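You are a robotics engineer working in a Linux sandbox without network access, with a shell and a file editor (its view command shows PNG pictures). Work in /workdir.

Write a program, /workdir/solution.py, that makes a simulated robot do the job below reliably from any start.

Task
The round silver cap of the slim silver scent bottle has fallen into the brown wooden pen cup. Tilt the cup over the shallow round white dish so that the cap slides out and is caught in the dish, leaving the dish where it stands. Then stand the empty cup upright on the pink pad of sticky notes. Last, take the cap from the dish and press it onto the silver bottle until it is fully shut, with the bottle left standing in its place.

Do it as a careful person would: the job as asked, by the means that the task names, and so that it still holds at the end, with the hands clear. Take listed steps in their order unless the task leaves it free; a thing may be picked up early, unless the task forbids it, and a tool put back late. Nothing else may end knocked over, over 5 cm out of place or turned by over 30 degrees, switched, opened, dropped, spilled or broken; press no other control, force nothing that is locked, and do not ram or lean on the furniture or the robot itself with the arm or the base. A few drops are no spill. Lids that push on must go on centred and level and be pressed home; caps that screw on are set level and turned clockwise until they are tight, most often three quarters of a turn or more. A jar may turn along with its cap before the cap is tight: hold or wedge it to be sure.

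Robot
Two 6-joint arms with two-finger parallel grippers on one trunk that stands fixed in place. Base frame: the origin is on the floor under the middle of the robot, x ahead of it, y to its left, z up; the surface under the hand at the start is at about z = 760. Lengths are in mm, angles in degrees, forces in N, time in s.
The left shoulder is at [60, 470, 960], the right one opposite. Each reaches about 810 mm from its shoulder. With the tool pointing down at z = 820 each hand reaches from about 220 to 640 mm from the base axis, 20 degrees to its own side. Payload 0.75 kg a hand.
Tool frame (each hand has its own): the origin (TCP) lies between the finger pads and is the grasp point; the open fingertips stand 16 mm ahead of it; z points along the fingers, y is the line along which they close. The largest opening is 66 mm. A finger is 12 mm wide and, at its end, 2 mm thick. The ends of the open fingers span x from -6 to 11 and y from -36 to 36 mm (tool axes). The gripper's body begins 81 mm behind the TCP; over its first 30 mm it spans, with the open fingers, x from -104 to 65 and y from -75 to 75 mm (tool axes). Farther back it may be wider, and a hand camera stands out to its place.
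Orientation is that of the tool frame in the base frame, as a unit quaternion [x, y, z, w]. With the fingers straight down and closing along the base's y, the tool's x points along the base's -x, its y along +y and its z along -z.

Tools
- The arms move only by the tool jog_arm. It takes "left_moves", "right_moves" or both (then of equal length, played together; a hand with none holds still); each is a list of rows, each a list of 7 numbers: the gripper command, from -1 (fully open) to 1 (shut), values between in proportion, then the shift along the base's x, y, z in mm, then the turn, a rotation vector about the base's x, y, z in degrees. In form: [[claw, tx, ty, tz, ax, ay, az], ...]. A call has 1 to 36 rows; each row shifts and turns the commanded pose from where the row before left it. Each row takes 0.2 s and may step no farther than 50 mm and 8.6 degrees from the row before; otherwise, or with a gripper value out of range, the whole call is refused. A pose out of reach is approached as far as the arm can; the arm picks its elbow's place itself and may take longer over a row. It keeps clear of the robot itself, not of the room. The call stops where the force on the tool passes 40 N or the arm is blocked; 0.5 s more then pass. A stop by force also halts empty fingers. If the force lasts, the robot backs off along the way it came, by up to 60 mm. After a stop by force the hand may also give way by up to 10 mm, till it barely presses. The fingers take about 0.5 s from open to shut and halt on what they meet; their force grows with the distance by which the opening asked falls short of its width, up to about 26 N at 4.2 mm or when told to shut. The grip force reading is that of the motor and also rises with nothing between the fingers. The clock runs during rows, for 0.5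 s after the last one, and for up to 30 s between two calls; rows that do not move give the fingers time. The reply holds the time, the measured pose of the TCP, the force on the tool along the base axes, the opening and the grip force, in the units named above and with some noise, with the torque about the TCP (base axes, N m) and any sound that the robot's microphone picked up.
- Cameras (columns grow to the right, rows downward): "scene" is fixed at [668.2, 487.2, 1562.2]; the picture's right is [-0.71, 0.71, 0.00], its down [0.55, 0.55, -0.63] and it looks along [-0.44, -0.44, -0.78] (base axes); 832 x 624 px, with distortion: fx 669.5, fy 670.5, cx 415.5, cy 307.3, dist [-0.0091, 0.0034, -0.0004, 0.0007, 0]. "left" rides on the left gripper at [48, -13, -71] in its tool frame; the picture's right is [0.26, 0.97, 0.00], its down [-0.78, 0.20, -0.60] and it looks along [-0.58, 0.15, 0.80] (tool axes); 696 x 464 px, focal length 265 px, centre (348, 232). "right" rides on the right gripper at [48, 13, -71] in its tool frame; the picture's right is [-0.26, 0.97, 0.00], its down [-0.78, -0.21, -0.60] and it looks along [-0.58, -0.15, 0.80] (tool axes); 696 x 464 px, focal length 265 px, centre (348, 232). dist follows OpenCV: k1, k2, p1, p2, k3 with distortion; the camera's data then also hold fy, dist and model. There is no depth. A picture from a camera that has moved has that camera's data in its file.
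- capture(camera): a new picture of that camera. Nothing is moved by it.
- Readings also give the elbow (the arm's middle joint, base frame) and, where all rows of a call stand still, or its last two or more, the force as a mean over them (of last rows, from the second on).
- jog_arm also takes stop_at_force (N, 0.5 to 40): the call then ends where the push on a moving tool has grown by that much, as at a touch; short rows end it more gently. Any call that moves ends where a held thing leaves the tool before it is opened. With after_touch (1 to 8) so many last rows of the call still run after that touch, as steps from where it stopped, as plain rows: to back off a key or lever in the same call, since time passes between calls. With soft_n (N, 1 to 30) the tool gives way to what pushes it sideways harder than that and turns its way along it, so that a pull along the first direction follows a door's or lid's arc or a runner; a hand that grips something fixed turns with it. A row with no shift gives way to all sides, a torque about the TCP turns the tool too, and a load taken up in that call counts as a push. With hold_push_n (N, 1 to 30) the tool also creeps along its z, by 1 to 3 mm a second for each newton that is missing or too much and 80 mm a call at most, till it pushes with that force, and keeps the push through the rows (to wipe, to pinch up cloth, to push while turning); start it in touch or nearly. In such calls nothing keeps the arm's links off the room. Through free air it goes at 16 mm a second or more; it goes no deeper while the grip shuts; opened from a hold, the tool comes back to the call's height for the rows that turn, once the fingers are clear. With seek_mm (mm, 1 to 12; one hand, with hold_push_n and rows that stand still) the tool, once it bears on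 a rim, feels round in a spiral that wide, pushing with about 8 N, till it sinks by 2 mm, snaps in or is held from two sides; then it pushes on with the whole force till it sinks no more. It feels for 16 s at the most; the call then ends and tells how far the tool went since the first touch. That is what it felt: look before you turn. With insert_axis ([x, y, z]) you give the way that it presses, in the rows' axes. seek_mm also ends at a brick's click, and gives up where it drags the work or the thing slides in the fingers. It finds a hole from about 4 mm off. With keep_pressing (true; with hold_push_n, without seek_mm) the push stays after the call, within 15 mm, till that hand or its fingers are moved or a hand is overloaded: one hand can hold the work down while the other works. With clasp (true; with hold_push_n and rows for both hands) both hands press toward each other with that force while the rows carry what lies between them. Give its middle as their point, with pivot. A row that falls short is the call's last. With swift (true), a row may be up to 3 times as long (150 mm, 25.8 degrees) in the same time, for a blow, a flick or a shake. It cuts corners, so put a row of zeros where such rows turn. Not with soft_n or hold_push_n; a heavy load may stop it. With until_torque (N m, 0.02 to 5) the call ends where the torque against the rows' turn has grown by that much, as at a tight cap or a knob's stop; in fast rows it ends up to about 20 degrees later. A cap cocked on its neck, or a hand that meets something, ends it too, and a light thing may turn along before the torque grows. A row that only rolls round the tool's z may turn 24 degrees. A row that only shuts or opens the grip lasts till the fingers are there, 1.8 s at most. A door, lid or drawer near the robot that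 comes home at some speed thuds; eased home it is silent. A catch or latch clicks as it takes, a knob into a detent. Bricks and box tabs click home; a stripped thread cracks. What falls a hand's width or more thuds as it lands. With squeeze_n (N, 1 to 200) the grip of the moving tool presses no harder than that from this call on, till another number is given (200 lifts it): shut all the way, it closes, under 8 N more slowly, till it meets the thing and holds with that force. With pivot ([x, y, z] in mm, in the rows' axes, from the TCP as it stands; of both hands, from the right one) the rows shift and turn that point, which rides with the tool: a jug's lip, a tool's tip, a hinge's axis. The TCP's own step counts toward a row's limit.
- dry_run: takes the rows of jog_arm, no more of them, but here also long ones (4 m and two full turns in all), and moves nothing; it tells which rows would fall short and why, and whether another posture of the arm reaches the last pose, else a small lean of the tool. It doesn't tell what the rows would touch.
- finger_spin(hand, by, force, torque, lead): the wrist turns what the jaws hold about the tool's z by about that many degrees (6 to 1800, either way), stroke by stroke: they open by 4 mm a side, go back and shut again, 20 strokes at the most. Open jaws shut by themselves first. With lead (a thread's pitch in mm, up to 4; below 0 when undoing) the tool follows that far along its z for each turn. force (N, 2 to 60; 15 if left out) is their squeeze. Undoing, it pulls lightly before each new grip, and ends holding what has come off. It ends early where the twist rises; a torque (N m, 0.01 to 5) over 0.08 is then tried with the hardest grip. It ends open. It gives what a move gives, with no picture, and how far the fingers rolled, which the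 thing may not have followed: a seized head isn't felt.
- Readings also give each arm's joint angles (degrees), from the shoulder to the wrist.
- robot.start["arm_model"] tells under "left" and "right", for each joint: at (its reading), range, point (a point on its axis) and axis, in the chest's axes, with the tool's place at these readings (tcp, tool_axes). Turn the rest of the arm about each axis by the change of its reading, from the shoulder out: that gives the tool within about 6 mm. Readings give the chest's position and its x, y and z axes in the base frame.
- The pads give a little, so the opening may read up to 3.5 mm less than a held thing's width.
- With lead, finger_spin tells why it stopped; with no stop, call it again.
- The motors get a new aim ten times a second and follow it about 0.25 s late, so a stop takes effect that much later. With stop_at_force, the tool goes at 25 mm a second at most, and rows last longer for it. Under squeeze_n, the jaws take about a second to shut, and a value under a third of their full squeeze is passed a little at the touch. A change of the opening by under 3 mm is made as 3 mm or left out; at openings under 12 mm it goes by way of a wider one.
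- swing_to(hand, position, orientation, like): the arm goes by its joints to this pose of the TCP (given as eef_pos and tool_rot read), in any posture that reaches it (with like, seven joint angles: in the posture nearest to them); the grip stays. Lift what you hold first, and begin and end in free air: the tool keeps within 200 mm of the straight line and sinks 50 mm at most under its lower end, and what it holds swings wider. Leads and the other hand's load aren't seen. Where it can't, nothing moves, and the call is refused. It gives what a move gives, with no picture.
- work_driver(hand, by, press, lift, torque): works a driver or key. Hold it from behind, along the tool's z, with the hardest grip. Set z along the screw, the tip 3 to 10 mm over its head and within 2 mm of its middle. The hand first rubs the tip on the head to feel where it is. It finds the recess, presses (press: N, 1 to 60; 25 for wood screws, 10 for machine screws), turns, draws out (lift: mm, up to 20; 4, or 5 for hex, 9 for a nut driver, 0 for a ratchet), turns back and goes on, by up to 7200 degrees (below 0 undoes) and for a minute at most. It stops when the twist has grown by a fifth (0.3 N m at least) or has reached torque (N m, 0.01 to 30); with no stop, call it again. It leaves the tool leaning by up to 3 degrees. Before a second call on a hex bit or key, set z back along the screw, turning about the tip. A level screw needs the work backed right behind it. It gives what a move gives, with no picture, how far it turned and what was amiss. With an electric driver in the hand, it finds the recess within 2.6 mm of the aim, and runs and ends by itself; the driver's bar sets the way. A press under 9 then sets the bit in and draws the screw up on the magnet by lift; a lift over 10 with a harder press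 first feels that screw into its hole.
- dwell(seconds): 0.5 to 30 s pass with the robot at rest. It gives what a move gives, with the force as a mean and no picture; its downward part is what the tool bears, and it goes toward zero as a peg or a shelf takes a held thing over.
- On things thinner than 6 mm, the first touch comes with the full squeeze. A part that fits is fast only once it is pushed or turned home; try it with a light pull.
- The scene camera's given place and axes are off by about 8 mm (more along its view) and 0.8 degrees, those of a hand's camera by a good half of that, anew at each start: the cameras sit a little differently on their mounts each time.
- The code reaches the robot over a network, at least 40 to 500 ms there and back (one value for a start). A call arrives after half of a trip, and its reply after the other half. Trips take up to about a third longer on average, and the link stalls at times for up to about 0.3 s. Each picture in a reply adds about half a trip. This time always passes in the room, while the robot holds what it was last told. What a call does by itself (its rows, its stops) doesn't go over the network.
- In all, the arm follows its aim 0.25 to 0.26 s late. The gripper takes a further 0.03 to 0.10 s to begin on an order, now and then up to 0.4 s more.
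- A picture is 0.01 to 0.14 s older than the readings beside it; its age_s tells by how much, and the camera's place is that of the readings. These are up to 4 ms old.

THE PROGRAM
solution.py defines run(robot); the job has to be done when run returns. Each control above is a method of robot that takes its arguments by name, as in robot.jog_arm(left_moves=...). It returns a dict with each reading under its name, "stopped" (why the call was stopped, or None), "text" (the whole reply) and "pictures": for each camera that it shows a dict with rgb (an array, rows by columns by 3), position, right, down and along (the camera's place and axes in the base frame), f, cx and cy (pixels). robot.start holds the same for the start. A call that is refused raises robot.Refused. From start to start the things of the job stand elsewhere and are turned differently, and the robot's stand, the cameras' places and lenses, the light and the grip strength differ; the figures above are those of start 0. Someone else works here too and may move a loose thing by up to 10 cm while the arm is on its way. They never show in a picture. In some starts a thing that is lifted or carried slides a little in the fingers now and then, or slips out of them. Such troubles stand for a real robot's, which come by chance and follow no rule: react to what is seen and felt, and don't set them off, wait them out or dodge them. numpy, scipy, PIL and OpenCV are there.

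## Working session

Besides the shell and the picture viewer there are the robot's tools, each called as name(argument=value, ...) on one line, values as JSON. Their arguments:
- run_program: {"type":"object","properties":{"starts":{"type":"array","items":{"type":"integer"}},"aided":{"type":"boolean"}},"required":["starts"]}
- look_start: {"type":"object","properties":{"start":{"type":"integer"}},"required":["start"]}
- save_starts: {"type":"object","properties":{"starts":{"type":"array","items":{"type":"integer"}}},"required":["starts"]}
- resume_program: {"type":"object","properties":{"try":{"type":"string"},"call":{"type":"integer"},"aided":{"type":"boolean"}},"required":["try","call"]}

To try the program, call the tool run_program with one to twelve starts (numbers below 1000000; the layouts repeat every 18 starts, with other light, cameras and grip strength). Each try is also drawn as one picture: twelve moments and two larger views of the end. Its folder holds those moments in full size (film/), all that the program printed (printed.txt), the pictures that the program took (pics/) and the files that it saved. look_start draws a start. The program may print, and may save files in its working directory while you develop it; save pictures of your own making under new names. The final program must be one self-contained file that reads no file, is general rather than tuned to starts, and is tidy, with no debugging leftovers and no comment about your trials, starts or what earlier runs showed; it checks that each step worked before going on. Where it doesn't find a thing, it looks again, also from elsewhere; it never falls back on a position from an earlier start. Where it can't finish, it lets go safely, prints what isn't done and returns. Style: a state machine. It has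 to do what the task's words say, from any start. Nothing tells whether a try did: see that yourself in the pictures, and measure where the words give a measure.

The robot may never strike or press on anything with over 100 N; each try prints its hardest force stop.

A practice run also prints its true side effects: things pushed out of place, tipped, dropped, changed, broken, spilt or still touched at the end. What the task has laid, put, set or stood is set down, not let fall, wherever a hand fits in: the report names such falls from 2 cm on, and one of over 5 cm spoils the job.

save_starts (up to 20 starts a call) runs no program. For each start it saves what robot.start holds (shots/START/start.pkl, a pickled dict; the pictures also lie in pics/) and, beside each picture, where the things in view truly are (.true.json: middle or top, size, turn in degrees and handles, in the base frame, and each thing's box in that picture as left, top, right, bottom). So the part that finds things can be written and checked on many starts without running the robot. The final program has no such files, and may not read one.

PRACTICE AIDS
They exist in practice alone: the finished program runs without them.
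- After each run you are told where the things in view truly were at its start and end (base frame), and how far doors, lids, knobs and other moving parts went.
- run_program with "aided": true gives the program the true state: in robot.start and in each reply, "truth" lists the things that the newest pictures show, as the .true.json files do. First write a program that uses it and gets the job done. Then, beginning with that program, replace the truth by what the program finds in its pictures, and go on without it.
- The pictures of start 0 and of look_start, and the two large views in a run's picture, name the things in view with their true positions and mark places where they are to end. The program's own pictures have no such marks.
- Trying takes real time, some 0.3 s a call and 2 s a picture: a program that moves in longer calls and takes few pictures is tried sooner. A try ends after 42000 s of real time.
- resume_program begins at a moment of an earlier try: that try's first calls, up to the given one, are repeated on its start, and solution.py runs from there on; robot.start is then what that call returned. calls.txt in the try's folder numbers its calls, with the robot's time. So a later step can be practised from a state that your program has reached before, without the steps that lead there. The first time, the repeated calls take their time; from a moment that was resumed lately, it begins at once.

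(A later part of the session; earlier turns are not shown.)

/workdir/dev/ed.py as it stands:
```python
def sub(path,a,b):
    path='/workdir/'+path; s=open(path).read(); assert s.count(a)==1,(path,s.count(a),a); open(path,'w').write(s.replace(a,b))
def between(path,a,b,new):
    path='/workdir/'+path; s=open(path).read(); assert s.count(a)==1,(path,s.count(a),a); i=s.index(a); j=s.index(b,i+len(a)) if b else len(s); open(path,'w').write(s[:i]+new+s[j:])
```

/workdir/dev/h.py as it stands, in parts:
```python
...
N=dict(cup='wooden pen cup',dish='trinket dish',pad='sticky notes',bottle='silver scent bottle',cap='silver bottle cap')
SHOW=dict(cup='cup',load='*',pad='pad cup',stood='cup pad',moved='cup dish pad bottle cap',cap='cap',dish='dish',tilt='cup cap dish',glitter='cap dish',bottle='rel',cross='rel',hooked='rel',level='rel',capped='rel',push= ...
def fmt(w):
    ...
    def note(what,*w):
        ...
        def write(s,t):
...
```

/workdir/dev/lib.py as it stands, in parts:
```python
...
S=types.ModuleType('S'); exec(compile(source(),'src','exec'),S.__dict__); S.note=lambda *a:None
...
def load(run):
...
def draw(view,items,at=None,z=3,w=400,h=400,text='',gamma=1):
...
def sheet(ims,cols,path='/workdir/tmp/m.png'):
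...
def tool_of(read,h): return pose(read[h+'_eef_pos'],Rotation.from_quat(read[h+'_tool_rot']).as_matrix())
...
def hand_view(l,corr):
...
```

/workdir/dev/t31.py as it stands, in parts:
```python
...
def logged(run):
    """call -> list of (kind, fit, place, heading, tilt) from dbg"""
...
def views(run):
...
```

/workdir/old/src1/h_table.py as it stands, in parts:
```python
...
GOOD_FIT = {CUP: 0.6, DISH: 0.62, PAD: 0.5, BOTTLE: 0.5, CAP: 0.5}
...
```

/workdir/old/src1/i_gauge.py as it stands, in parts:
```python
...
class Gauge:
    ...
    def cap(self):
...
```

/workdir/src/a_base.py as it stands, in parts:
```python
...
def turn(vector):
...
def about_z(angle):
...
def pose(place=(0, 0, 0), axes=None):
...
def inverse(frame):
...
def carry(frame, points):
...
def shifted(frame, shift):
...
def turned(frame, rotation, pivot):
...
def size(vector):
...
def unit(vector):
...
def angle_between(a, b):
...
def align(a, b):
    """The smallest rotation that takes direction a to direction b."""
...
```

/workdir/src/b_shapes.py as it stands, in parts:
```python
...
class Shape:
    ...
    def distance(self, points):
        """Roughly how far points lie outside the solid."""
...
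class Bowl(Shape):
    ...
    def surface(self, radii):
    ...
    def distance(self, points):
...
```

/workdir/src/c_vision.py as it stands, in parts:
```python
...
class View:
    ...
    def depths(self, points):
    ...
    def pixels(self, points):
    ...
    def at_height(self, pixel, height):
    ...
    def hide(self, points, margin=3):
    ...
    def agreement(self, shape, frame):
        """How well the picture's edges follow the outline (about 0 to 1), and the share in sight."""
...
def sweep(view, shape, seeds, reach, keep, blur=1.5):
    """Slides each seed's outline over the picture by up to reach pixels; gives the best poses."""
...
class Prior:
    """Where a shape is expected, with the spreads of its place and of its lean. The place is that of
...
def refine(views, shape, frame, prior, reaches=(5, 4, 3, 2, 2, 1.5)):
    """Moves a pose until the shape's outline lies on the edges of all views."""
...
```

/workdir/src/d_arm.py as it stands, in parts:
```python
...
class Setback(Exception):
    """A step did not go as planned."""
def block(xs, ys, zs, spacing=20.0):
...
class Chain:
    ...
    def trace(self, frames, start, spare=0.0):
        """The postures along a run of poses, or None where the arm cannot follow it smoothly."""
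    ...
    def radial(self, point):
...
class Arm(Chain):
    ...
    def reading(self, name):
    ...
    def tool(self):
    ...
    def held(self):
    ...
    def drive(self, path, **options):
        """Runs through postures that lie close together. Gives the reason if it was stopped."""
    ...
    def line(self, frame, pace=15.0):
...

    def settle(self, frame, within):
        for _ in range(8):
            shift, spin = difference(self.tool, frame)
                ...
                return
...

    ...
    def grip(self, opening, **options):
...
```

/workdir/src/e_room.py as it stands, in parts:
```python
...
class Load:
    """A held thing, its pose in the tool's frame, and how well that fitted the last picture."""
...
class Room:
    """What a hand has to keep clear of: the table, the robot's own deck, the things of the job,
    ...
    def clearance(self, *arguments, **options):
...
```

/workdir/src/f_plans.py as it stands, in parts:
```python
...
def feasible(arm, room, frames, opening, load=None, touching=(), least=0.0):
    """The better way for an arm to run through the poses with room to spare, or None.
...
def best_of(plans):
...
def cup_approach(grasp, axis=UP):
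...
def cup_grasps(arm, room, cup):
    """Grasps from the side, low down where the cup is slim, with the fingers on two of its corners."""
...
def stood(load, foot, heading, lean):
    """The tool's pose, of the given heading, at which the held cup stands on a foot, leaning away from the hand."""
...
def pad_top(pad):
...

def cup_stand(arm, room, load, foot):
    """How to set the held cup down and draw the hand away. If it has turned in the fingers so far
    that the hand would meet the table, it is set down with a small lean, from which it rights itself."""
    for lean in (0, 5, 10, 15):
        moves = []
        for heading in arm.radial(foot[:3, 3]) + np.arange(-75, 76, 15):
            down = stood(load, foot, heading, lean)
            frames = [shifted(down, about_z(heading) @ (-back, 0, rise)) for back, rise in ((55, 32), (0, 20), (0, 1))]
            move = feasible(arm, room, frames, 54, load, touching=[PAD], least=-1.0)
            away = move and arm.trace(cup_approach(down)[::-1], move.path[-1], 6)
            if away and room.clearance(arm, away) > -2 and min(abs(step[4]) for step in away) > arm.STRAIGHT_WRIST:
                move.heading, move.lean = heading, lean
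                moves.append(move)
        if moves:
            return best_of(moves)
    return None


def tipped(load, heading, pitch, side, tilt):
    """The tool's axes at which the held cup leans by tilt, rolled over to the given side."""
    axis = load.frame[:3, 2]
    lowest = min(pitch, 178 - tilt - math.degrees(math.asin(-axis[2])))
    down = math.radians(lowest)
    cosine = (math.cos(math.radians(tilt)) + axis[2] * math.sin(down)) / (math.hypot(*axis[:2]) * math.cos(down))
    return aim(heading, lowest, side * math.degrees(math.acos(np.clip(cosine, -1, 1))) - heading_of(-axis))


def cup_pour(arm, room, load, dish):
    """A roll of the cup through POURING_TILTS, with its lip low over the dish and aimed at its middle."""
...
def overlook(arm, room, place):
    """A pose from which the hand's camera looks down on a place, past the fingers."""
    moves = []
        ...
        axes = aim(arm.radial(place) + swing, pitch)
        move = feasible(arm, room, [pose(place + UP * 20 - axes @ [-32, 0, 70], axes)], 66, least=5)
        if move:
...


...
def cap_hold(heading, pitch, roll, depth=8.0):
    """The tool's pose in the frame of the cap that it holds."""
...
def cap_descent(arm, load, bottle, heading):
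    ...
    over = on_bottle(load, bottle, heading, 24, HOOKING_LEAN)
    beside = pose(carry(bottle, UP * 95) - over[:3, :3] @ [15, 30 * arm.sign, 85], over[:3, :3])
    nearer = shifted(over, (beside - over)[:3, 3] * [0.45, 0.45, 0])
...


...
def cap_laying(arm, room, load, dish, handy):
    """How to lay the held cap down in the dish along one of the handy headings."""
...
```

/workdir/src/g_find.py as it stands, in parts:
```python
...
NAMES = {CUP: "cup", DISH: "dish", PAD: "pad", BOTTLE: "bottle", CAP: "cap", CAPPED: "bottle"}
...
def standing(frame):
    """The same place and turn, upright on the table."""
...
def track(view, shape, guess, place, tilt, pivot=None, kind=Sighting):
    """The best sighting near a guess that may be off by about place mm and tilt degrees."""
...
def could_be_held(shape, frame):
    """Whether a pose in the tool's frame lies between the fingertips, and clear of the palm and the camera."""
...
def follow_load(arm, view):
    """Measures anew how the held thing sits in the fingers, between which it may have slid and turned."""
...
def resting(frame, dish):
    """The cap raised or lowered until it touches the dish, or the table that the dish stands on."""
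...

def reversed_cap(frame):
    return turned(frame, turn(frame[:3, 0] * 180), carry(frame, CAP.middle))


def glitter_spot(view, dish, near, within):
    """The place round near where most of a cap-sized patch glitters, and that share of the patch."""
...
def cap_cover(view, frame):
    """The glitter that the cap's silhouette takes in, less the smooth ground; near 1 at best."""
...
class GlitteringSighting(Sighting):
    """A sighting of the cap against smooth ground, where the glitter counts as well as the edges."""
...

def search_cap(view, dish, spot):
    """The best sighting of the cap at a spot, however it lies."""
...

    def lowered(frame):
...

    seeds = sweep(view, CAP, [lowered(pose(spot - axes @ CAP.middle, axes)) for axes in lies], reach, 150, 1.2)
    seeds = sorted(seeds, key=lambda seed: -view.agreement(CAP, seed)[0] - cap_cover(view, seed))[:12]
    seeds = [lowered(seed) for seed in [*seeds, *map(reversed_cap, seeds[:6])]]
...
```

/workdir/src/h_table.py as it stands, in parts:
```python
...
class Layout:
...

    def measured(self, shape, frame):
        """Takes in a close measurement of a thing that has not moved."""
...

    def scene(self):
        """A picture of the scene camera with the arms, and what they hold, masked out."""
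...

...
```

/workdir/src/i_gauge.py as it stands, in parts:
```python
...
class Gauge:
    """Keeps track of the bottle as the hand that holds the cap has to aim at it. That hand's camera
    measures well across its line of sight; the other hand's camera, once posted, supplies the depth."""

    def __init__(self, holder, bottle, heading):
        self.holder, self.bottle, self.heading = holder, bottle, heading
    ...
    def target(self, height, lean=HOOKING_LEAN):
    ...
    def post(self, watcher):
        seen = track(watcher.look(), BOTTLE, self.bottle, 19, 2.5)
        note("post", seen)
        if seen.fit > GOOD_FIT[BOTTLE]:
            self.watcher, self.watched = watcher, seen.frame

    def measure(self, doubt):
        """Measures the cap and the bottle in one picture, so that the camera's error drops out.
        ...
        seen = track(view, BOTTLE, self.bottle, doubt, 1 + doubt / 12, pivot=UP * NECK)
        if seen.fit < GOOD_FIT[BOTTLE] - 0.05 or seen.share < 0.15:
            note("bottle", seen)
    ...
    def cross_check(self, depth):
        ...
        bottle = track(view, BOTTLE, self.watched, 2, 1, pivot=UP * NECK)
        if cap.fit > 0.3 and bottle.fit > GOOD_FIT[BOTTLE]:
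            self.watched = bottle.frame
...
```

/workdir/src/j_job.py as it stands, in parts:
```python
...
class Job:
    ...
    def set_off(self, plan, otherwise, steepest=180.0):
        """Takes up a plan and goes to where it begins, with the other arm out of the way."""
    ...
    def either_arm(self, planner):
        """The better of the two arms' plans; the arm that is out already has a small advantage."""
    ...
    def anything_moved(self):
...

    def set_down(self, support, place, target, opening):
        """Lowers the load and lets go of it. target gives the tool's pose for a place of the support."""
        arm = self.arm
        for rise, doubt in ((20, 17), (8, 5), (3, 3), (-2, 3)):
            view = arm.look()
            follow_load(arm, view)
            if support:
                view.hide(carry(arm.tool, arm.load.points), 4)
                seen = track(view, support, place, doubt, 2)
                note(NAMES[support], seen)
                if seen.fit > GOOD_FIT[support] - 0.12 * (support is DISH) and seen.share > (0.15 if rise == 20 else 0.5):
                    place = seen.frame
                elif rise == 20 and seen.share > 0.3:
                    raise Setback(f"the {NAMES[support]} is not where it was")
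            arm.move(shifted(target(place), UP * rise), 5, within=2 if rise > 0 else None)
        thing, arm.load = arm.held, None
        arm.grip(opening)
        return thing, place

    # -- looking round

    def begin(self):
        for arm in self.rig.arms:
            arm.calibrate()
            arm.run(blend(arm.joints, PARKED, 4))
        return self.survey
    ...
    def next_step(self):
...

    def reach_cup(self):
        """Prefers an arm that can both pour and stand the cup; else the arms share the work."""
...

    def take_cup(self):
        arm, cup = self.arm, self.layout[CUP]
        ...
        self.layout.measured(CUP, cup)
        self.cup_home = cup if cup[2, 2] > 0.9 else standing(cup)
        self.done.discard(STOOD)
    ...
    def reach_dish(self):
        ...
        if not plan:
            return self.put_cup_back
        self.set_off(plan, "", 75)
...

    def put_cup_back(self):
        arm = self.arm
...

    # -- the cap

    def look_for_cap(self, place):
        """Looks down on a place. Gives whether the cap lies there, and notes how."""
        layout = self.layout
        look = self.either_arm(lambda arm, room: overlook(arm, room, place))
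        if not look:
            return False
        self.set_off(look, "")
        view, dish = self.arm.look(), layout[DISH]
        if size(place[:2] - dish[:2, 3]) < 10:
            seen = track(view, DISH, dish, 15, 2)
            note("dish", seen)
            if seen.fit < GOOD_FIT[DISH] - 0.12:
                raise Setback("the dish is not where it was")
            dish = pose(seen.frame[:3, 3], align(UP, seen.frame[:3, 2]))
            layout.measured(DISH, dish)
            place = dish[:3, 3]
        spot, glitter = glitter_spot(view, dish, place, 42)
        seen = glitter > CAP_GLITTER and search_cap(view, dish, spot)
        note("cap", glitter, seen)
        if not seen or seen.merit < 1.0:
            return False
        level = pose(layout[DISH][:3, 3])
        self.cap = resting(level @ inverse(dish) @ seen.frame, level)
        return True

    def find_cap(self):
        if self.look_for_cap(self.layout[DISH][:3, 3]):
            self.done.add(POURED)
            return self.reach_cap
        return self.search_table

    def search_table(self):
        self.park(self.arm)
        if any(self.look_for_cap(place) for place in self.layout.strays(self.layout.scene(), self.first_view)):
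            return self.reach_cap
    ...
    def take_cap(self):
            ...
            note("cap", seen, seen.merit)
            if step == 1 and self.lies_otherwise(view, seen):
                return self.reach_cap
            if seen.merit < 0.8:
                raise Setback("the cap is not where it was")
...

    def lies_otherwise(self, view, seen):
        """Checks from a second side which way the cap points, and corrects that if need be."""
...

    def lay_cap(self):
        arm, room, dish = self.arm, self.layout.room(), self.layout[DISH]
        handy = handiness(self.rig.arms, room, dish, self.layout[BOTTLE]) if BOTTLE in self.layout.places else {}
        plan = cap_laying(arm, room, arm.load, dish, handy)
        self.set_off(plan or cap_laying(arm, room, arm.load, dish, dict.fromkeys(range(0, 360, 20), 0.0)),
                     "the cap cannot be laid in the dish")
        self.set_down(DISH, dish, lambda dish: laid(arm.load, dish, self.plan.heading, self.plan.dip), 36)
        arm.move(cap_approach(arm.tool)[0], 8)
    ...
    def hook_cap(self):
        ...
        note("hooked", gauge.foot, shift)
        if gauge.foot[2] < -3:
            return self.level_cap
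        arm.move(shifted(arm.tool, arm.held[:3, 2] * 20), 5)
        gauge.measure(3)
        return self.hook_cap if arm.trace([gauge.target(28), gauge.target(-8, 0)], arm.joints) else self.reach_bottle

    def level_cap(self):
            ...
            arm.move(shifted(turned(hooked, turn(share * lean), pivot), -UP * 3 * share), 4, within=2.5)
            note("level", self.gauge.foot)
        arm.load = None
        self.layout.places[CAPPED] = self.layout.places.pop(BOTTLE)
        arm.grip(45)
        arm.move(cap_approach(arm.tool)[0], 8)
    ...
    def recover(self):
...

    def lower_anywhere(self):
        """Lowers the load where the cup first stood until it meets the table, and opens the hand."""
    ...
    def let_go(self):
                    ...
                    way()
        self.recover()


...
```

```bash
cd /workdir; python3 - <<'E'
import re,glob,numpy as np
V=lambda s:np.array([float(x) for x in s.replace(',',' ').split()])
for d in sorted(glob.glob('runs/0[23]*')):
    try: txt=open(d+'/dbg.txt').read()
    except: continue
    out=[]
    for k in('dish','pad','bottle'):
        P=np.array([V(x) for x in re.findall(k+r' \[([-\d., ]+)\] t',txt)])
        if len(P) and np.abs(P-P[0]).max()>8: out.append((k,P[0],P[-1]))
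    P=np.array([V(x) for x in re.findall(r'cup \[([-\d., ]+)\] t',txt.split('reach_dish')[0])])
    if len(P) and np.abs(P-P[0])[:,:2].max()>8: out.append(('cup',P[0],P[-1]))
    if out: print(d,out)
E
tail -5 runs/038_start22/calls.txt; cat runs/038_start22/printed.txt | tail -3
```

```text
runs/035_start8 [('dish', array([498.,  70., 772.]), array([466.,   9., 772.]))]
runs/037_start17 [('cup', array([397., 133., 812.]), array([402., 122., 829.]))]
154 251.9 s jog_arm
155 252.1 s capture
156 253.8 s jog_arm
157 259.5 s jog_arm
158 259.6 s capture
+++
```

```bash
cd /workdir; grep -n 'dish \[' runs/035_start8/dbg.txt | sed 's/\(.\{40\}\).*\(dish \[[^]]*\]\).*/\1 \2/' | awk '{k=$(NF-2) $(NF-1); if(k!=p) print; p=k}'; python3 dev/sm.py 35_8 | cut -c1-900
```

```text
5:5 moved [] | cup [608.0, 241.0, 812.0] dish [498.0, 70.0, 772.0]
29:30 moved ['dish'] | cup [306.0, 466.0 dish [466.0, 9.0, 772.0]
035_start8: [l e103. s8 p33] TAKE_CUP@10 (cup1.05 load1.30) [l e73. s4 p-8] SLID33/25@25 (load0.51) [l e90. s10 p17] SLID26/41@27 (load0.41) !!Setback in reach_dish: the cup is not seen in the hand. RECOVER@27 MOVED['dish'] [l e86. s10 p17] SLID14/8@32 (load0.37) !!Setback in reach_dish: the cup is not seen in the hand. RECOVER@32 [l e86. s10 p17] SLID7/8@37 (load0.39) !!Setback in reach_dish: the cup is not seen in the hand. RECOVER@37 [l e86. s10 p17] SLID14/8@42 (load0.37) !!Setback in reach_dish: the cup is not seen in the hand. RECOVER@42 [l e86. s10 p17] SLID14/9@47 (load0.39) !!Setback in reach_dish: the cup is not seen in the hand. RECOVER@47 [l e86. s10 p17] SLID8/8@52 (load0.35) !!Setback in reach_dish: the cup is not seen in the hand. RECOVER@52 [l e86. s10 p17] SLID14/8@57 (load0.41) !!Setback in reach_dish: the cup is not seen in the hand. RECOVER@57 [l e86. s10 p17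] SLID2/1
```

```bash
cd /workdir/dev; cat > e1.py <<'E'
from ed import *
between('src/g_find.py','    seeds = sorted(seeds, key=lambda seed: -view.agreement(CAP, seed)[0] - cap_cover(view, seed))[:12]',None,'''    seeds = sorted(seeds, key=lambda seed: -view.agreement(CAP, seed)[0] - cap_cover(view, seed))[:20]
    seeds = [lowered(seed) for seed in [*seeds, *map(reversed_cap, seeds[:8])]]
    found = [GlitteringSighting(view, CAP, refine([view], CAP, seed, Prior(seed, [6, 6, 3], 12))) for seed in seeds]
    return best_of(polished(view, seen) for seen in sorted(found, key=lambda each: -each.merit)[:2])


''')
sub('src/g_find.py','def search_cap(view, dish, spot):','''def polished(view, seen):
    """Tries other leans and distances round a sighting of the cap, for as long as they fit better."""
    for _ in range(3):
        middle = carry(seen.frame, CAP.middle)
        seeds = [turned(seen.frame, turn(seen.frame[:3, :3] @ about_z(side)[:, 0] * 22), middle) for side in range(0, 360, 60)]
        seeds += [shifted(seen.frame, unit(middle - view.eye) * depth) for depth in (-4, 4)]
        best = best_of(GlitteringSighting(view, CAP, refine([view], CAP, seed, Prior(seed, 3, 12))) for seed in seeds)
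        if best.merit < seen.merit + 0.02:
            break
        seen = best
    return seen


def search_cap(view, dish, spot):''')
E
python3 e1.py; cat > t46.py <<'E'
from mkcap import *
R=pickle.load(open('/workdir/tmp/capset.pkl','rb')); R=[r for r in R if r['merit']>.5 and r['run']!='035_2']
def job(a):
    k,r=a; l=dict(r['l']); l['pic']=dict(l['pic'],rgb=cv2.imdecode(l['pic']['rgb'],1)); v=hand_view(l,r['m']); rng=np.random.default_rng(k)
    dish=shifted(r['dish'],rng.normal(0,[5,5,4])) if l['tag']=='take_cap' else r['dish']
    t=time.time(); spot,g=glitter_spot(v,dish,r['spot']+[*rng.normal(0,5,2),0],22); s=search_cap(v,dish,spot); tt=l['truth']; c=[x for x in tt if x['name']==NAMES['cap']][0]
    return r['run'],l['call'],l['tag'][:4],round(s.fit,2),round(s.merit-r['merit'],2),round(angle_between(s.frame[:3,2],r['best'][:3,2])),round(angle_between(s.frame[:3,2],UP)-c['tilt']),round(size(carry(s.frame,CAP.middle)-carry(r['best'],CAP.middle))),round(time.time()-t,1)
with Pool(2) as p: O=p.map(job,list(enumerate(R)))
print(len(O),np.mean([o[-1] for o in O]))
for o in O:
    if abs(o[4])>.06 or o[5]>10 or o[7]>4: print(*o)
E
export OMP_NUM_THREADS=1 OPENBLAS_NUM_THREADS=1; python3 t46.py
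```

```text
67 0.8358208955223879
035_6 239 sear 0.59 -0.18 176 -176 11 0.7
036_0 67 take 0.42 -0.11 4 -2 5 0.8
036_2 73 take 0.34 -0.12 87 86 35 0.8
036_2 135 take 0.49 -0.1 4 -3 7 0.8
036_2 224 take 0.48 0.12 3 1 3 0.8
037_12 73 take 0.54 0.07 2 1 9 1.0
038_27 62 find 0.51 0.0 30 -29 5 0.8
038_27 67 take 0.65 0.3 10 -3 1 1.0
038_31 67 take 0.64 0.29 158 1 5 1.0
038_33 104 take 0.4 0.15 14 18 7 0.9
038_34 87 find 0.96 0.32 116 -70 10 0.9
038_34 91 take 0.53 -0.17 39 -36 2 0.9
```

```bash
cd /workdir/dev; cat > e2.py <<'E'
from ed import *
between('src/g_find.py','def polished(view, seen):','        best = best_of(GlitteringSighting','''def polished(view, seen):
    """Tries other leans and distances round a sighting of the cap, for as long as they fit better.
    One of them is the mirrored lean, which has the same silhouette."""
    for _ in range(3):
        middle, axis = carry(seen.frame, CAP.middle), seen.frame[:3, 2]
        ray = unit(middle - view.eye)
        leans = [turn(seen.frame[:3, :3] @ about_z(side)[:, 0] * 18) for side in range(0, 360, 90)]
        seeds = [turned(seen.frame, lean, middle) for lean in (*leans, align(axis, axis - 2 * ray * (ray @ axis)))]
        seeds = [shifted(seed, ray * depth) for seed in seeds for depth in (-3, 3)]
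''')
E
python3 e2.py; export OMP_NUM_THREADS=1 OPENBLAS_NUM_THREADS=1; python3 t46.py
```

```text
67 0.8835820895522387
035_6 239 sear 0.59 -0.18 176 -176 11 0.8
036_0 67 take 0.42 -0.11 4 -2 5 0.8
036_2 73 take 0.32 -0.17 87 66 41 1.0
036_2 82 take 0.61 -0.04 126 54 3 0.9
036_2 116 find 0.6 0.09 6 5 2 1.2
036_2 135 take 0.49 -0.1 4 -3 7 1.0
036_2 178 find 0.93 0.09 142 -141 8 1.0
036_2 224 take 0.48 0.12 3 1 3 0.8
037_12 73 take 0.52 0.04 3 0 9 0.9
038_27 67 take 0.65 0.3 11 -2 1 1.0
038_31 67 take 0.63 0.28 159 2 5 1.1
038_33 104 take 0.37 0.17 131 42 9 0.9
038_34 87 find 0.95 0.29 116 -73 6 0.9
038_34 91 take 0.52 -0.18 42 -38 2 0.8
```

```bash
cd /workdir/dev; cat > e3.py <<'E'
from ed import *
between('src/g_find.py','def polished(view, seen):',None,'''def search_cap(view, dish, spot):
    """The best sighting of the cap at a spot, among the ways in which it can rest there."""
    reach = int(9 * view.focal[0] / view.depths(spot))

    def lowered(frame, depth=0.0):
        middle, rest = carry(frame, CAP.middle), at_rest(frame, dish)
        place = view.at_height(view.pixels(middle), carry(rest, CAP.middle)[2] + depth)
        return pose(place - rest[:3, :3] @ CAP.middle, rest[:3, :3])

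    def fitted(seed):
        seen = GlitteringSighting(view, CAP, refine([view], CAP, seed, Prior(seed, [6, 6, 3], 7)))
        seen.merit -= 0.015 * max(0.0, angle_between(seen.frame[:3, 2], at_rest(seen.frame, dish)[:3, 2]) - 10)
        return seen

    lies = [aim(0, -90), aim(0, 90)] + [aim(heading, 0) for heading in range(0, 360, 10)]
    seeds = [lowered(pose(spot - axes @ CAP.middle, axes), depth) for axes in lies for depth in (-4, 0, 4)]
    seeds = sorted(sweep(view, CAP, seeds, reach, 200, 1.2),
                   key=lambda seed: -view.agreement(CAP, seed)[0] - cap_cover(view, seed))[:20]
    found = sorted(map(fitted, [*seeds, *(lowered(reversed_cap(seed)) for seed in seeds[:8])]), key=lambda each: -each.merit)
    return best_of(found + [fitted(lowered(each.frame, depth)) for each in found[:3] for depth in (-5, 0, 5)])


''')
sub('src/g_find.py','def reversed_cap(frame):','''def at_rest(frame, dish):
    """The nearest pose in which the cap stays put: on one end, or on its side with both ends borne."""
    middle, axis = carry(frame, CAP.middle), frame[:3, 2]
    level = unit(axis * [1, 1, 0])
    radii = np.array([size((middle + level * end - dish[:3, 3])[:2]) for end in (-17, 17)])
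    foot, top = np.where(radii < DISH.radius, DISH.surface(radii + 2), 0)
    rest = UP * axis[2] if abs(axis[2]) > 0.8 else level * 34 + UP * (top - foot)
    return resting(turned(frame, align(axis, rest), middle), dish)


def reversed_cap(frame):''')
E
python3 e3.py; export OMP_NUM_THREADS=1 OPENBLAS_NUM_THREADS=1; python3 t46.py; sed -i "s/rng.normal(0,\[5,5,4\])/rng.normal(0,[1,1,1])/" t46.py;  python3 t46.py
```

```text
67 0.8149253731343281
036_2 73 take 0.53 -0.12 156 23 36 0.8
036_2 135 take 0.5 -0.1 4 -3 7 0.8
036_2 224 take 0.49 0.13 3 1 3 0.8
037_12 73 take 0.37 -0.1 2 3 4 0.8
038_27 67 take 0.64 0.3 11 -1 1 0.8
038_31 67 take 0.64 0.29 159 1 5 0.9
038_33 104 take 0.33 0.12 167 3 9 0.8
038_34 87 find 0.57 0.03 103 -102 5 0.8
67 0.8119402985074625
036_2 73 take 0.33 -0.22 90 88 57 0.8
036_2 224 take 0.5 0.14 3 0 3 0.9
037_12 73 take 0.26 -0.21 174 -47 4 0.8
038_27 67 take 0.65 0.3 10 -2 1 0.9
038_31 67 take 0.66 0.3 159 1 5 0.8
038_33 104 take 0.36 0.15 168 1 11 0.8
038_34 87 find 0.57 0.03 103 -102 5 0.8
```

```bash
cd /workdir; grep -h -E '^(73|104) (cap|other)' runs/037_start12/dbg.txt runs/038_start33/dbg.txt runs/036_start2/dbg.txt | cut -c1-130; for d in runs/03[6-8]*; do awk -v d=${d:5} '/^-- /{if(s) print d,s; s=""; st=$2} st=="take_cap" && / (cap|load) </ && $2!="other"{s=s" "substr($3,2,4)}' $d/dbg.txt; done | paste - - -; cd dev; python3 mont.py 3 "37_12:call==73" "38_33:call==104" "36_2:call==73"
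```

```text
73 cap <0.54/1.00 [474.9  36.9 795.7] h-128 t115> 1.48 | cap [468.0, 33.0, 787.0] t114
73 other <0.55/1.00 [474.8  36.7 796.2] h-128 t116> 1.49 | 
104 cap <0.68/1.00 [478.8 -23.1 784.3] h106 t91> 1.46 | cap [474.0, -7.0, 781.0] t91
104 other <0.68/1.00 [478.8 -23.1 784.3] h106 t91> 1.45 | 
73 cap <0.45/0.74 [471.3  61.8 783.5] h-125 t85> 0.36 | cap [477.0, 55.0, 780.0] t90
036_start0  0.45 0.49 0.54 0.61 0.62	036_start2  0.45	036_start2  0.61 0.52 0.49 0.55 0.63
036_start2  0.35 0.33 0.36	036_start2  0.20 0.25 0.32 0.27 0.63	036_start2  1.05 1.12 1.03 0.99 1.16
036_start2  0.42 0.47 0.47 0.58 0.54	036_start6  0.68 0.82 0.92 0.90 0.81	036_start8  0.60 0.71 0.76 0.75 0.86
037_start11  0.64 0.71 0.76 0.80 0.82	037_start12  0.54 0.58 0.63 0.64 0.71	037_start17  0.79 0.81 0.81 0.87 0.80
037_start17  0.86 0.85 0.85 0.85 0.81	037_start2  0.87 0.90 0.88 0.85 0.85	037_start2  0.66 0.82 0.87 0.90 0.75
037_start3  0.81 0.78 0.80 0.78 0.66	037_start3  0.84 0.87 0.91 0.93 0.80	038_start19  0.47 0.48 0.58 0.62 0.62
038_start22  0.57 0.58 0.56 0.62 0.74	038_start25  0.62 0.67 0.82 0.79 0.72	038_start27  0.35 0.32 0.34 0.34 0.69
038_start31  0.65 0.68 0.78 0.70 0.65	038_start32  1.05 0.98 0.91 0.92 0.95	038_start32  0.68 0.79 0.87 0.88 0.83
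038_start33  0.83 0.81 0.84 0.83 0.66	038_start33  0.68 0.65 0.70 0.72 0.67	038_start34  0.34 0.30 0.22 0.24 0.39
```

View /workdir/tmp/m.png

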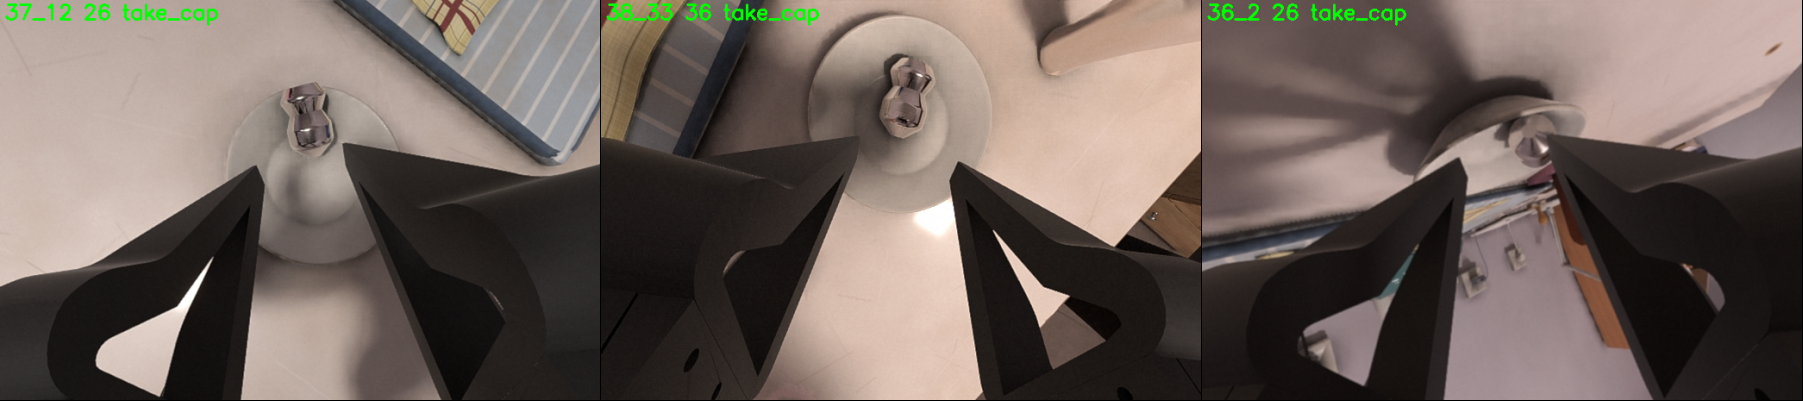

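```bash
cd /workdir/dev; cat > e4.py <<'E'
from ed import *
J='src/j_job.py'; P='src/f_plans.py'
# ---- cup: side look at the pad, drop options, relay spots
between(P,'def cup_stand(arm, room, load, foot):','def tipped(','''def cup_stand(arm, room, load, foot):
    """How to set the held cup down and draw the hand away, beginning where the camera sees the place past the cup.
    If the cup has turned so far that the hand would meet the table, it is set down with a lean and rights itself."""
    for lean in (0, 5, 10, 15):
        moves = []
        for heading in arm.radial(foot[:3, 3]) + np.arange(-75, 76, 15):
            down = stood(load, foot, heading, lean)
            for cost, start in ((0, (-40, 80, 35)), (0, (-40, -80, 35)), (8, (-55, 0, 32))):
                frames = [shifted(down, about_z(heading) @ shift) for shift in (start, UP * 22, UP)]
                move = feasible(arm, room, frames, 54, load, touching=[PAD], least=-1.0)
                away = move and arm.trace(cup_approach(down)[::-1], move.path[-1], 6)
                if away and room.clearance(arm, away) > -2 and min(abs(step[4]) for step in away) > arm.STRAIGHT_WRIST:
                    move.heading, move.lean, move.merit = heading, lean, move.merit - cost
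                    moves.append(move)
        if moves:
            return best_of(moves)
    return None


def free_spots(room, near):
    """Places on the table where the cup can stand well clear of the other things, the nearest first."""
    spots = [np.r_[near[:2], TABLE], *block((340, 500), (-200, 280), (TABLE, TABLE), 40)]
    free = [spot for spot in spots if all(shape.distance(carry(into, spot + UP * 5)) > 55 for shape, into in room.things.items())]
    return [pose(spot) for spot in sorted(free, key=lambda spot: size(spot - near))]


''')
sub(P,'over[:3, :3] @ [15, 30 * arm.sign, 85]','over[:3, :3] @ [15, 42 * arm.sign, 85]')
sub(P,'axes @ [-32, 0, 70], axes)','axes @ [-15, 0, 70], axes)')
between(J,'    def reach_cup(self):','    def take_cup(self):','''    def cup_plan(self, cup):
        """The best grasp of the cup. An arm that can both pour and stand it is preferred; else the arms share the work."""
        layout = self.layout
        rest = layout.room(without=CUP)
        room = Room({**layout.places, CUP: cup}, rest.back)

        def planner(arm, _):
            grasp = best_of(cup_grasps(arm, room, cup))
            if not grasp:
                return None
            load = Load(CUP, inverse(grasp.end) @ cup)
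            moves = [] if self.cap_is_out else [cup_pour(arm, rest, load, layout[DISH])]
            moves.append(cup_stand(arm, rest, load, pad_top(layout[PAD])))
            grasp.leads_on = bool(moves[0])
            grasp.merit += sum(move.merit if move else -cost for move, cost in zip(moves, (1000, 100)))
            return grasp

        return self.either_arm(planner)

    def reach_cup(self):
        self.set_off(self.cup_plan(self.layout[CUP]), "no arm can take the cup")
        self.arm.grip(66)
        return self.reach_cup if self.anything_moved() else self.take_cup

''')
sub(J,'self.cup_home = cup if cup[2, 2] > 0.9 else standing(cup)','self.cup_home = cup[:3, 3]')
between(J,'    def put_cup_back(self):','    # -- the cap','''    def put_cup_down(self):
        """Sets the cup on a free spot, if possible on one from which an arm can take it on."""
        arm, plans = self.arm, []
        for spot in free_spots(self.room(), self.cup_home):
            plan = cup_stand(arm, self.room(), arm.load, spot)
            onward = plan and self.cup_plan(standing(plan.end @ arm.load.frame))
            if onward:
                plan.spot, plan.merit = spot, plan.merit + onward.merit
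                plans.append(plan)
                if onward.leads_on:
                    break
        self.set_off(best_of(plans), "there is no room to put the cup down")
        cup, _ = self.set_down(None, self.plan.spot, lambda foot: stood(arm.load, foot, self.plan.heading, self.plan.lean), 66)
        arm.move(cup_approach(arm.tool)[0], 8)
        self.layout.places[CUP] = standing(cup)
        self.layout.correct(-self.layout.error / 2)
        return self.next_step()

''')
s=open('/workdir/'+J).read().replace('put_cup_back','put_cup_down'); open('/workdir/'+J,'w').write(s)
between('src/h_table.py','    def measured(self, shape, frame):','    def scene(self):','''    def correct(self, shift):
        self.error += shift
        self.places = {each: shifted(place, shift) for each, place in self.places.items()}

    def measured(self, shape, frame):
        """Takes in a close measurement of a thing that has not moved."""
        self.correct((frame[:3, 3] - self.places[shape][:3, 3]) * [1, 1, 0])

''')
between(J,'    def set_down(self, support, place, target, opening):','    # -- looking round','''    def set_down(self, support, place, target, opening):
        """Lowers the load until it touches, and lets go of it. target gives the tool's pose for a place of the support."""
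        arm, best = self.arm, 0.0
        for rise, doubt in ((22, 17), (10, 5), (-4, 3)):
            view = arm.look()
            follow_load(arm, view)
            if support:
                view.hide(carry(arm.tool, arm.load.points), 4)
                seen = track(view, support, place, doubt, 2)
                note(NAMES[support], seen)
                telling = seen.share > 0.5 or seen.share > 0.15 and seen.fit > best + 0.2
                if seen.fit > GOOD_FIT[support] - 0.12 * (support is DISH) and telling:
                    place, best = seen.frame, seen.fit
                elif not best and seen.share > 0.3:
                    raise Setback(f"the {NAMES[support]} is not where it was")
            if rise > 0:
                arm.move(shifted(target(place), UP * rise), 5, within=2)
            else:
                arm.lower(shifted(target(place), UP * rise))
        note("down", arm.held[:3, 3] - place[:3, 3], arm.reading("force"))
        thing, arm.load = arm.held, None
        arm.grip(opening)
        return thing, place

''')
sub('src/d_arm.py','    def settle(self, frame, within):','''    def lower(self, frame):
        """Goes slowly towards a pose, and stops at a touch."""
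        self.drive(self.line(frame, 3), stop_at_force=10)

    def settle(self, frame, within):''')
# ---- cap: look again, second view
between(J,'    def look_for_cap(self, place):','    def find_cap(self):','''    def look_for_cap(self, place):
        """Looks down on a place, and once more on the cap itself if that is not seen well.
        Gives whether the cap lies there, and notes how."""
        layout, seen, spot = self.layout, None, place
        for _ in range(2):
            look = self.either_arm(lambda arm, room: overlook(arm, room, np.r_[spot[:2], TABLE]))
            if not look:
                break
            self.set_off(look, "")
            view, dish = self.arm.look(), layout[DISH]
            if size(place[:2] - dish[:2, 3]) < 10:
                dish = self.measure_dish(view)
                place = dish[:3, 3]
            spot, glitter = glitter_spot(view, dish, place, 42)
            seen = glitter > CAP_GLITTER and search_cap(view, dish, spot)
            note("cap", glitter, seen, seen and seen.merit)
            if seen and seen.merit > 1.3 and seen.share > 0.98:
                break
        if not seen or seen.merit < 1.0:
            return False
        level = pose(layout[DISH][:3, 3])
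        self.cap = resting(level @ inverse(dish) @ seen.frame, level)
        return True

    def measure_dish(self, view):
        seen = track(view, DISH, self.layout[DISH], 15, 2)
        note("dish", seen)
        if seen.fit < GOOD_FIT[DISH] - 0.12:
            raise Setback("the dish is not where it was")
        dish = pose(seen.frame[:3, 3], align(UP, seen.frame[:3, 2]))
        self.layout.measured(DISH, dish)
        return dish

''')
between(J,'            if step == 1 and self.lies_otherwise(view, seen):','            if seen.merit < 0.8:','''            if step == 1:
                seen = self.second_opinion(view, seen)
                if angle_between(seen.frame[:3, 2], cap[:3, 2]) > 22 and seen.merit > 1.1:
                    turning = align(cap[:3, 2], seen.frame[:3, 2])
                    self.cap = resting(turned(cap, turning, carry(cap, CAP.middle)), self.layout[DISH])
                    return self.reach_cap
''')
between(J,'    def lies_otherwise(self, view, seen):','    def lay_cap(self):','''    def second_opinion(self, view, seen):
        """Searches afresh, from this second side, which way the cap points."""
        expected = carry(self.cap, CAP.middle)
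        spot = view.at_height(view.pixels(carry(seen.frame, CAP.middle)), expected[2])
        other = search_cap(view, shifted(self.layout[DISH], spot - expected), spot)
        note("other", other, other and other.merit)
        return other if other and other.merit > seen.merit + 0.12 else seen

''')
between(J,'        plan = cap_laying(arm, room, arm.load, dish, handy)\n','        self.set_down(DISH','''        plan = (cap_laying(arm, room, arm.load, dish, handy)
                or cap_laying(arm, room, arm.load, dish, dict.fromkeys(range(0, 360, 20), 0.0)))
        if not plan:
            self.lower_onto(dish[:3, 3] + UP * 8)
            return self.next_step()
        self.set_off(plan, "")
''')
between(J,'    def lower_anywhere(self):','        self.recover()\n','''    def lower_onto(self, place):
        """Lowers the load onto a place, however it sits in the fingers, and opens the hand."""
        arm = self.arm
        self.set_off(overlook(arm, self.room(), place + UP * 40), "there is no room to put it down")
        points = carry(arm.tool, arm.load.points)
        down = shifted(arm.tool, place - np.r_[points[:, :2].mean(0), points[:, 2].min()])
        arm.move(shifted(down, UP * 30), 8)
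        arm.lower(shifted(down, -UP * 5))
        arm.load = None
        arm.grip(min(66, arm.opening + 14))
        arm.move(shifted(arm.tool, UP * 60), 8)

    def let_go(self):
        """Puts down whatever is still held, and takes both hands out of the way."""
        if self.arm.load:
            with contextlib.suppress(Setback):
                self.put_cup_down() if self.arm.load.shape is CUP else self.lay_cap()
        if self.arm.load:
            with contextlib.suppress(Setback):
                self.lower_onto(np.r_[self.cup_home[:2], TABLE])
''')
# ---- hook
sub(J,'        if gauge.foot[2] < -3:\n            return self.level_cap\n        arm.move(shifted(arm.tool, arm.held[:3, 2] * 20), 5)\n        gauge.measure(3)\n        return self.hook_cap if arm.trace([gauge.target(28), gauge.target(-8, 0)], arm.joints) else self.reach_bottle\n',
'''        return self.level_cap if gauge.foot[2] < -4 else self.lift_cap_off

    def lift_cap_off(self):
        arm, gauge = self.arm, self.gauge
        arm.move(shifted(arm.tool, arm.held[:3, 2] * 22), 5)
        gauge.measure(3)
        can_go_on = gauge.watcher and arm.trace([gauge.target(28), gauge.target(-8, 0)], arm.joints, -4)
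        return self.hook_cap if can_go_on else self.reach_bottle
''')
sub(J,'            note("level", self.gauge.foot)\n','            note("level", self.gauge.foot)\n        if self.gauge.foot[2] > -5.5:\n            return self.lift_cap_off\n')
G='src/i_gauge.py'
sub(G,'track(watcher.look(), BOTTLE, self.bottle, 19, 2.5)','track(watcher.look(), BOTTLE, standing(self.bottle), 19, 3.5)')
sub(G,'if seen.fit < GOOD_FIT[BOTTLE] - 0.05 or','if seen.fit < self.LEAST_FIT or')
sub(G,'        if seen.fit > GOOD_FIT[BOTTLE]:\n','        if seen.fit > self.LEAST_FIT:\n')
sub(G,'bottle.fit > GOOD_FIT[BOTTLE]:','bottle.fit > self.LEAST_FIT:')
sub(G,'supplies the depth."""\n','supplies the depth."""\n    LEAST_FIT = 0.42\n')
E
python3 e4.py; sed -i "s/SHOW=dict(/SHOW=dict(down='cup pad cap',/" h.py
cat > t47.py <<'E'
from t31 import *
import h
class A: pass
S.note=lambda *a:print('  ',*map(h.fmt,a))
for l,m in views('38_34'):
    if l['call'] in(106,110):
        v=hand_view(l,m); a=A(); a.tool=tool_of(l['read'],l['cam']); a.opening=21.6; e=logged('38_34')[l['call']][0]
        for g in (inverse(cap_hold(0,25,0)),inverse(a.tool)@pose(e[2],aim(e[3],e[4]-90))):
            a.load=Load(CAP,g); a.held=a.tool@g; t=time.time(); follow_load(a,v); print(l['call'],[x for x in l['truth'] if x['name']==NAMES['cap']],time.time()-t)
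        ims=globals().setdefault('ims',[]); ims.append(draw(v,[(CAP,a.tool@a.load.frame)],a.tool[:3,3],2.5,500,500))
sheet(ims,2)
E
python3 t47.py
```

```text
   load <0.39/0.93 [363.   26.7 778.8] h167 t27> [-0.4 -1.7 19.8] [  2.4 -44.8  -2.4] 21.60
106 [{'name': 'silver bottle cap', 'centre': [344.0, 32.0, 809.0], 'size': [25.0, 25.0, 38.0], 'yaw': 43.0, 'tilt': 89, 'foot_top_z': [794.0, 823.0]}] 0.7164096832275391
   load <0.53/0.90 [353.6  32.  782.9] h-122 t14> [-10.1   2.4  -5. ] [ -2.2 -25.6   0.1] 21.60
106 [{'name': 'silver bottle cap', 'centre': [344.0, 32.0, 809.0], 'size': [25.0, 25.0, 38.0], 'yaw': 43.0, 'tilt': 89, 'foot_top_z': [794.0, 823.0]}] 0.6350212097167969
   load <0.45/0.90 [ 423.  -200.5  887.4] h-119 t30> [ 2.5 -1.7 12.1] [  1.9 -46.3  -1.9] 21.60
110 [{'name': 'silver bottle cap', 'centre': [425.0, -209.0, 919.0], 'size': [25.0, 25.0, 38.0], 'yaw': -87.0, 'tilt': 138, 'foot_top_z': [894.0, 944.0]}] 0.7237536907196045
   load <0.63/0.91 [ 428.2 -189.3  896.4] h-117 t63> [-14.9  -0.3   3.2] [  0.1 -33.4   0.1] 21.60
110 [{'name': 'silver bottle cap', 'centre': [425.0, -209.0, 919.0], 'size': [25.0, 25.0, 38.0], 'yaw': -87.0, 'tilt': 138, 'foot_top_z': [894.0, 944.0]}] 0.6169857978820801
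```

View /workdir/tmp/m.png

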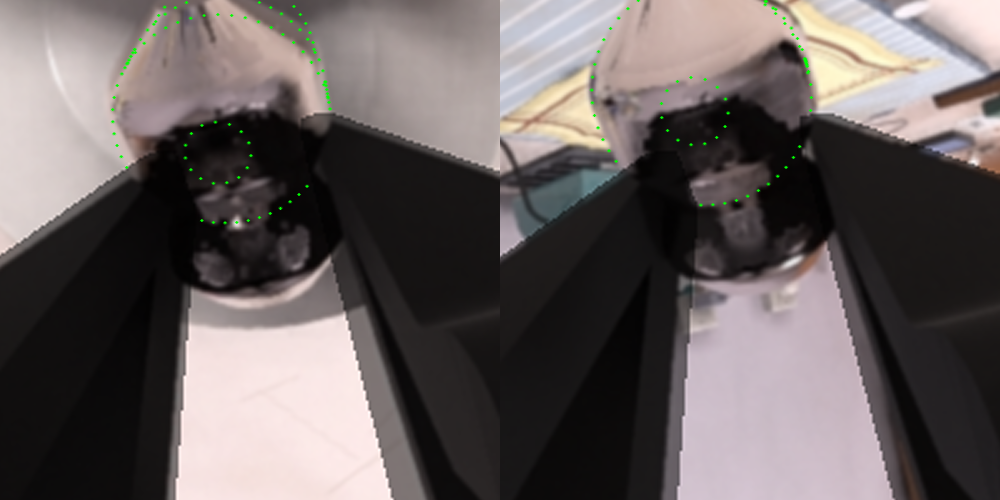

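```bash
cd /workdir/dev; cat > e5.py <<'E'
from ed import *
between('src/g_find.py','        seeds = [shifted(turned(guess, turn(tool[:3, 1] * angle), pinch)','        others = fitted(','''        guesses = [guess]
        if shape is CAP and seen.fit < GOOD_FIT[CAP]:
            guesses.append(turned(guess, turn(tool[:3, 1] * 180), carry(guess, CAP.middle)))
        seeds = [shifted(turned(each, turn(tool[:3, 1] * angle), pinch), unit(pinch - view.eye) * depth)
                 for each in guesses for angle in range(-42, 43, 7) for depth in range(-12, 13, 4)]
        seeds = [seed for seed in sweep(view, shape, seeds, 55, 200) if could_be_held(shape, inverse(tool) @ seed)]
''')
E
python3 e5.py; python3 t47.py
```

```text
   load <0.53/0.69 [333.4  48.6 804.6] h-49 t89> [-35.7  -0.8  -8. ] [   2.1 -155.2    0.5] 21.60
106 [{'name': 'silver bottle cap', 'centre': [344.0, 32.0, 809.0], 'size': [25.0, 25.0, 38.0], 'yaw': 43.0, 'tilt': 89, 'foot_top_z': [794.0, 823.0]}] 1.0042564868927002
   load <0.53/0.90 [353.6  32.  782.9] h-122 t14> [-10.1   2.4  -5. ] [ -2.2 -25.6   0.1] 21.60
106 [{'name': 'silver bottle cap', 'centre': [344.0, 32.0, 809.0], 'size': [25.0, 25.0, 38.0], 'yaw': 43.0, 'tilt': 89, 'foot_top_z': [794.0, 823.0]}] 0.9063074588775635
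   load <0.59/0.72 [ 423.  -196.4  927.7] h-112 t139> [-30.   -0.1 -12. ] [  -1.1 -156.    -0.2] 21.60
110 [{'name': 'silver bottle cap', 'centre': [425.0, -209.0, 919.0], 'size': [25.0, 25.0, 38.0], 'yaw': -87.0, 'tilt': 138, 'foot_top_z': [894.0, 944.0]}] 1.0073177814483643
   load <0.63/0.91 [ 428.2 -189.3  896.4] h-117 t63> [-14.9  -0.3   3.2] [  0.1 -33.4   0.1] 21.60
110 [{'name': 'silver bottle cap', 'centre': [425.0, -209.0, 919.0], 'size': [25.0, 25.0, 38.0], 'yaw': -87.0, 'tilt': 138, 'foot_top_z': [894.0, 944.0]}] 0.8712818622589111
```

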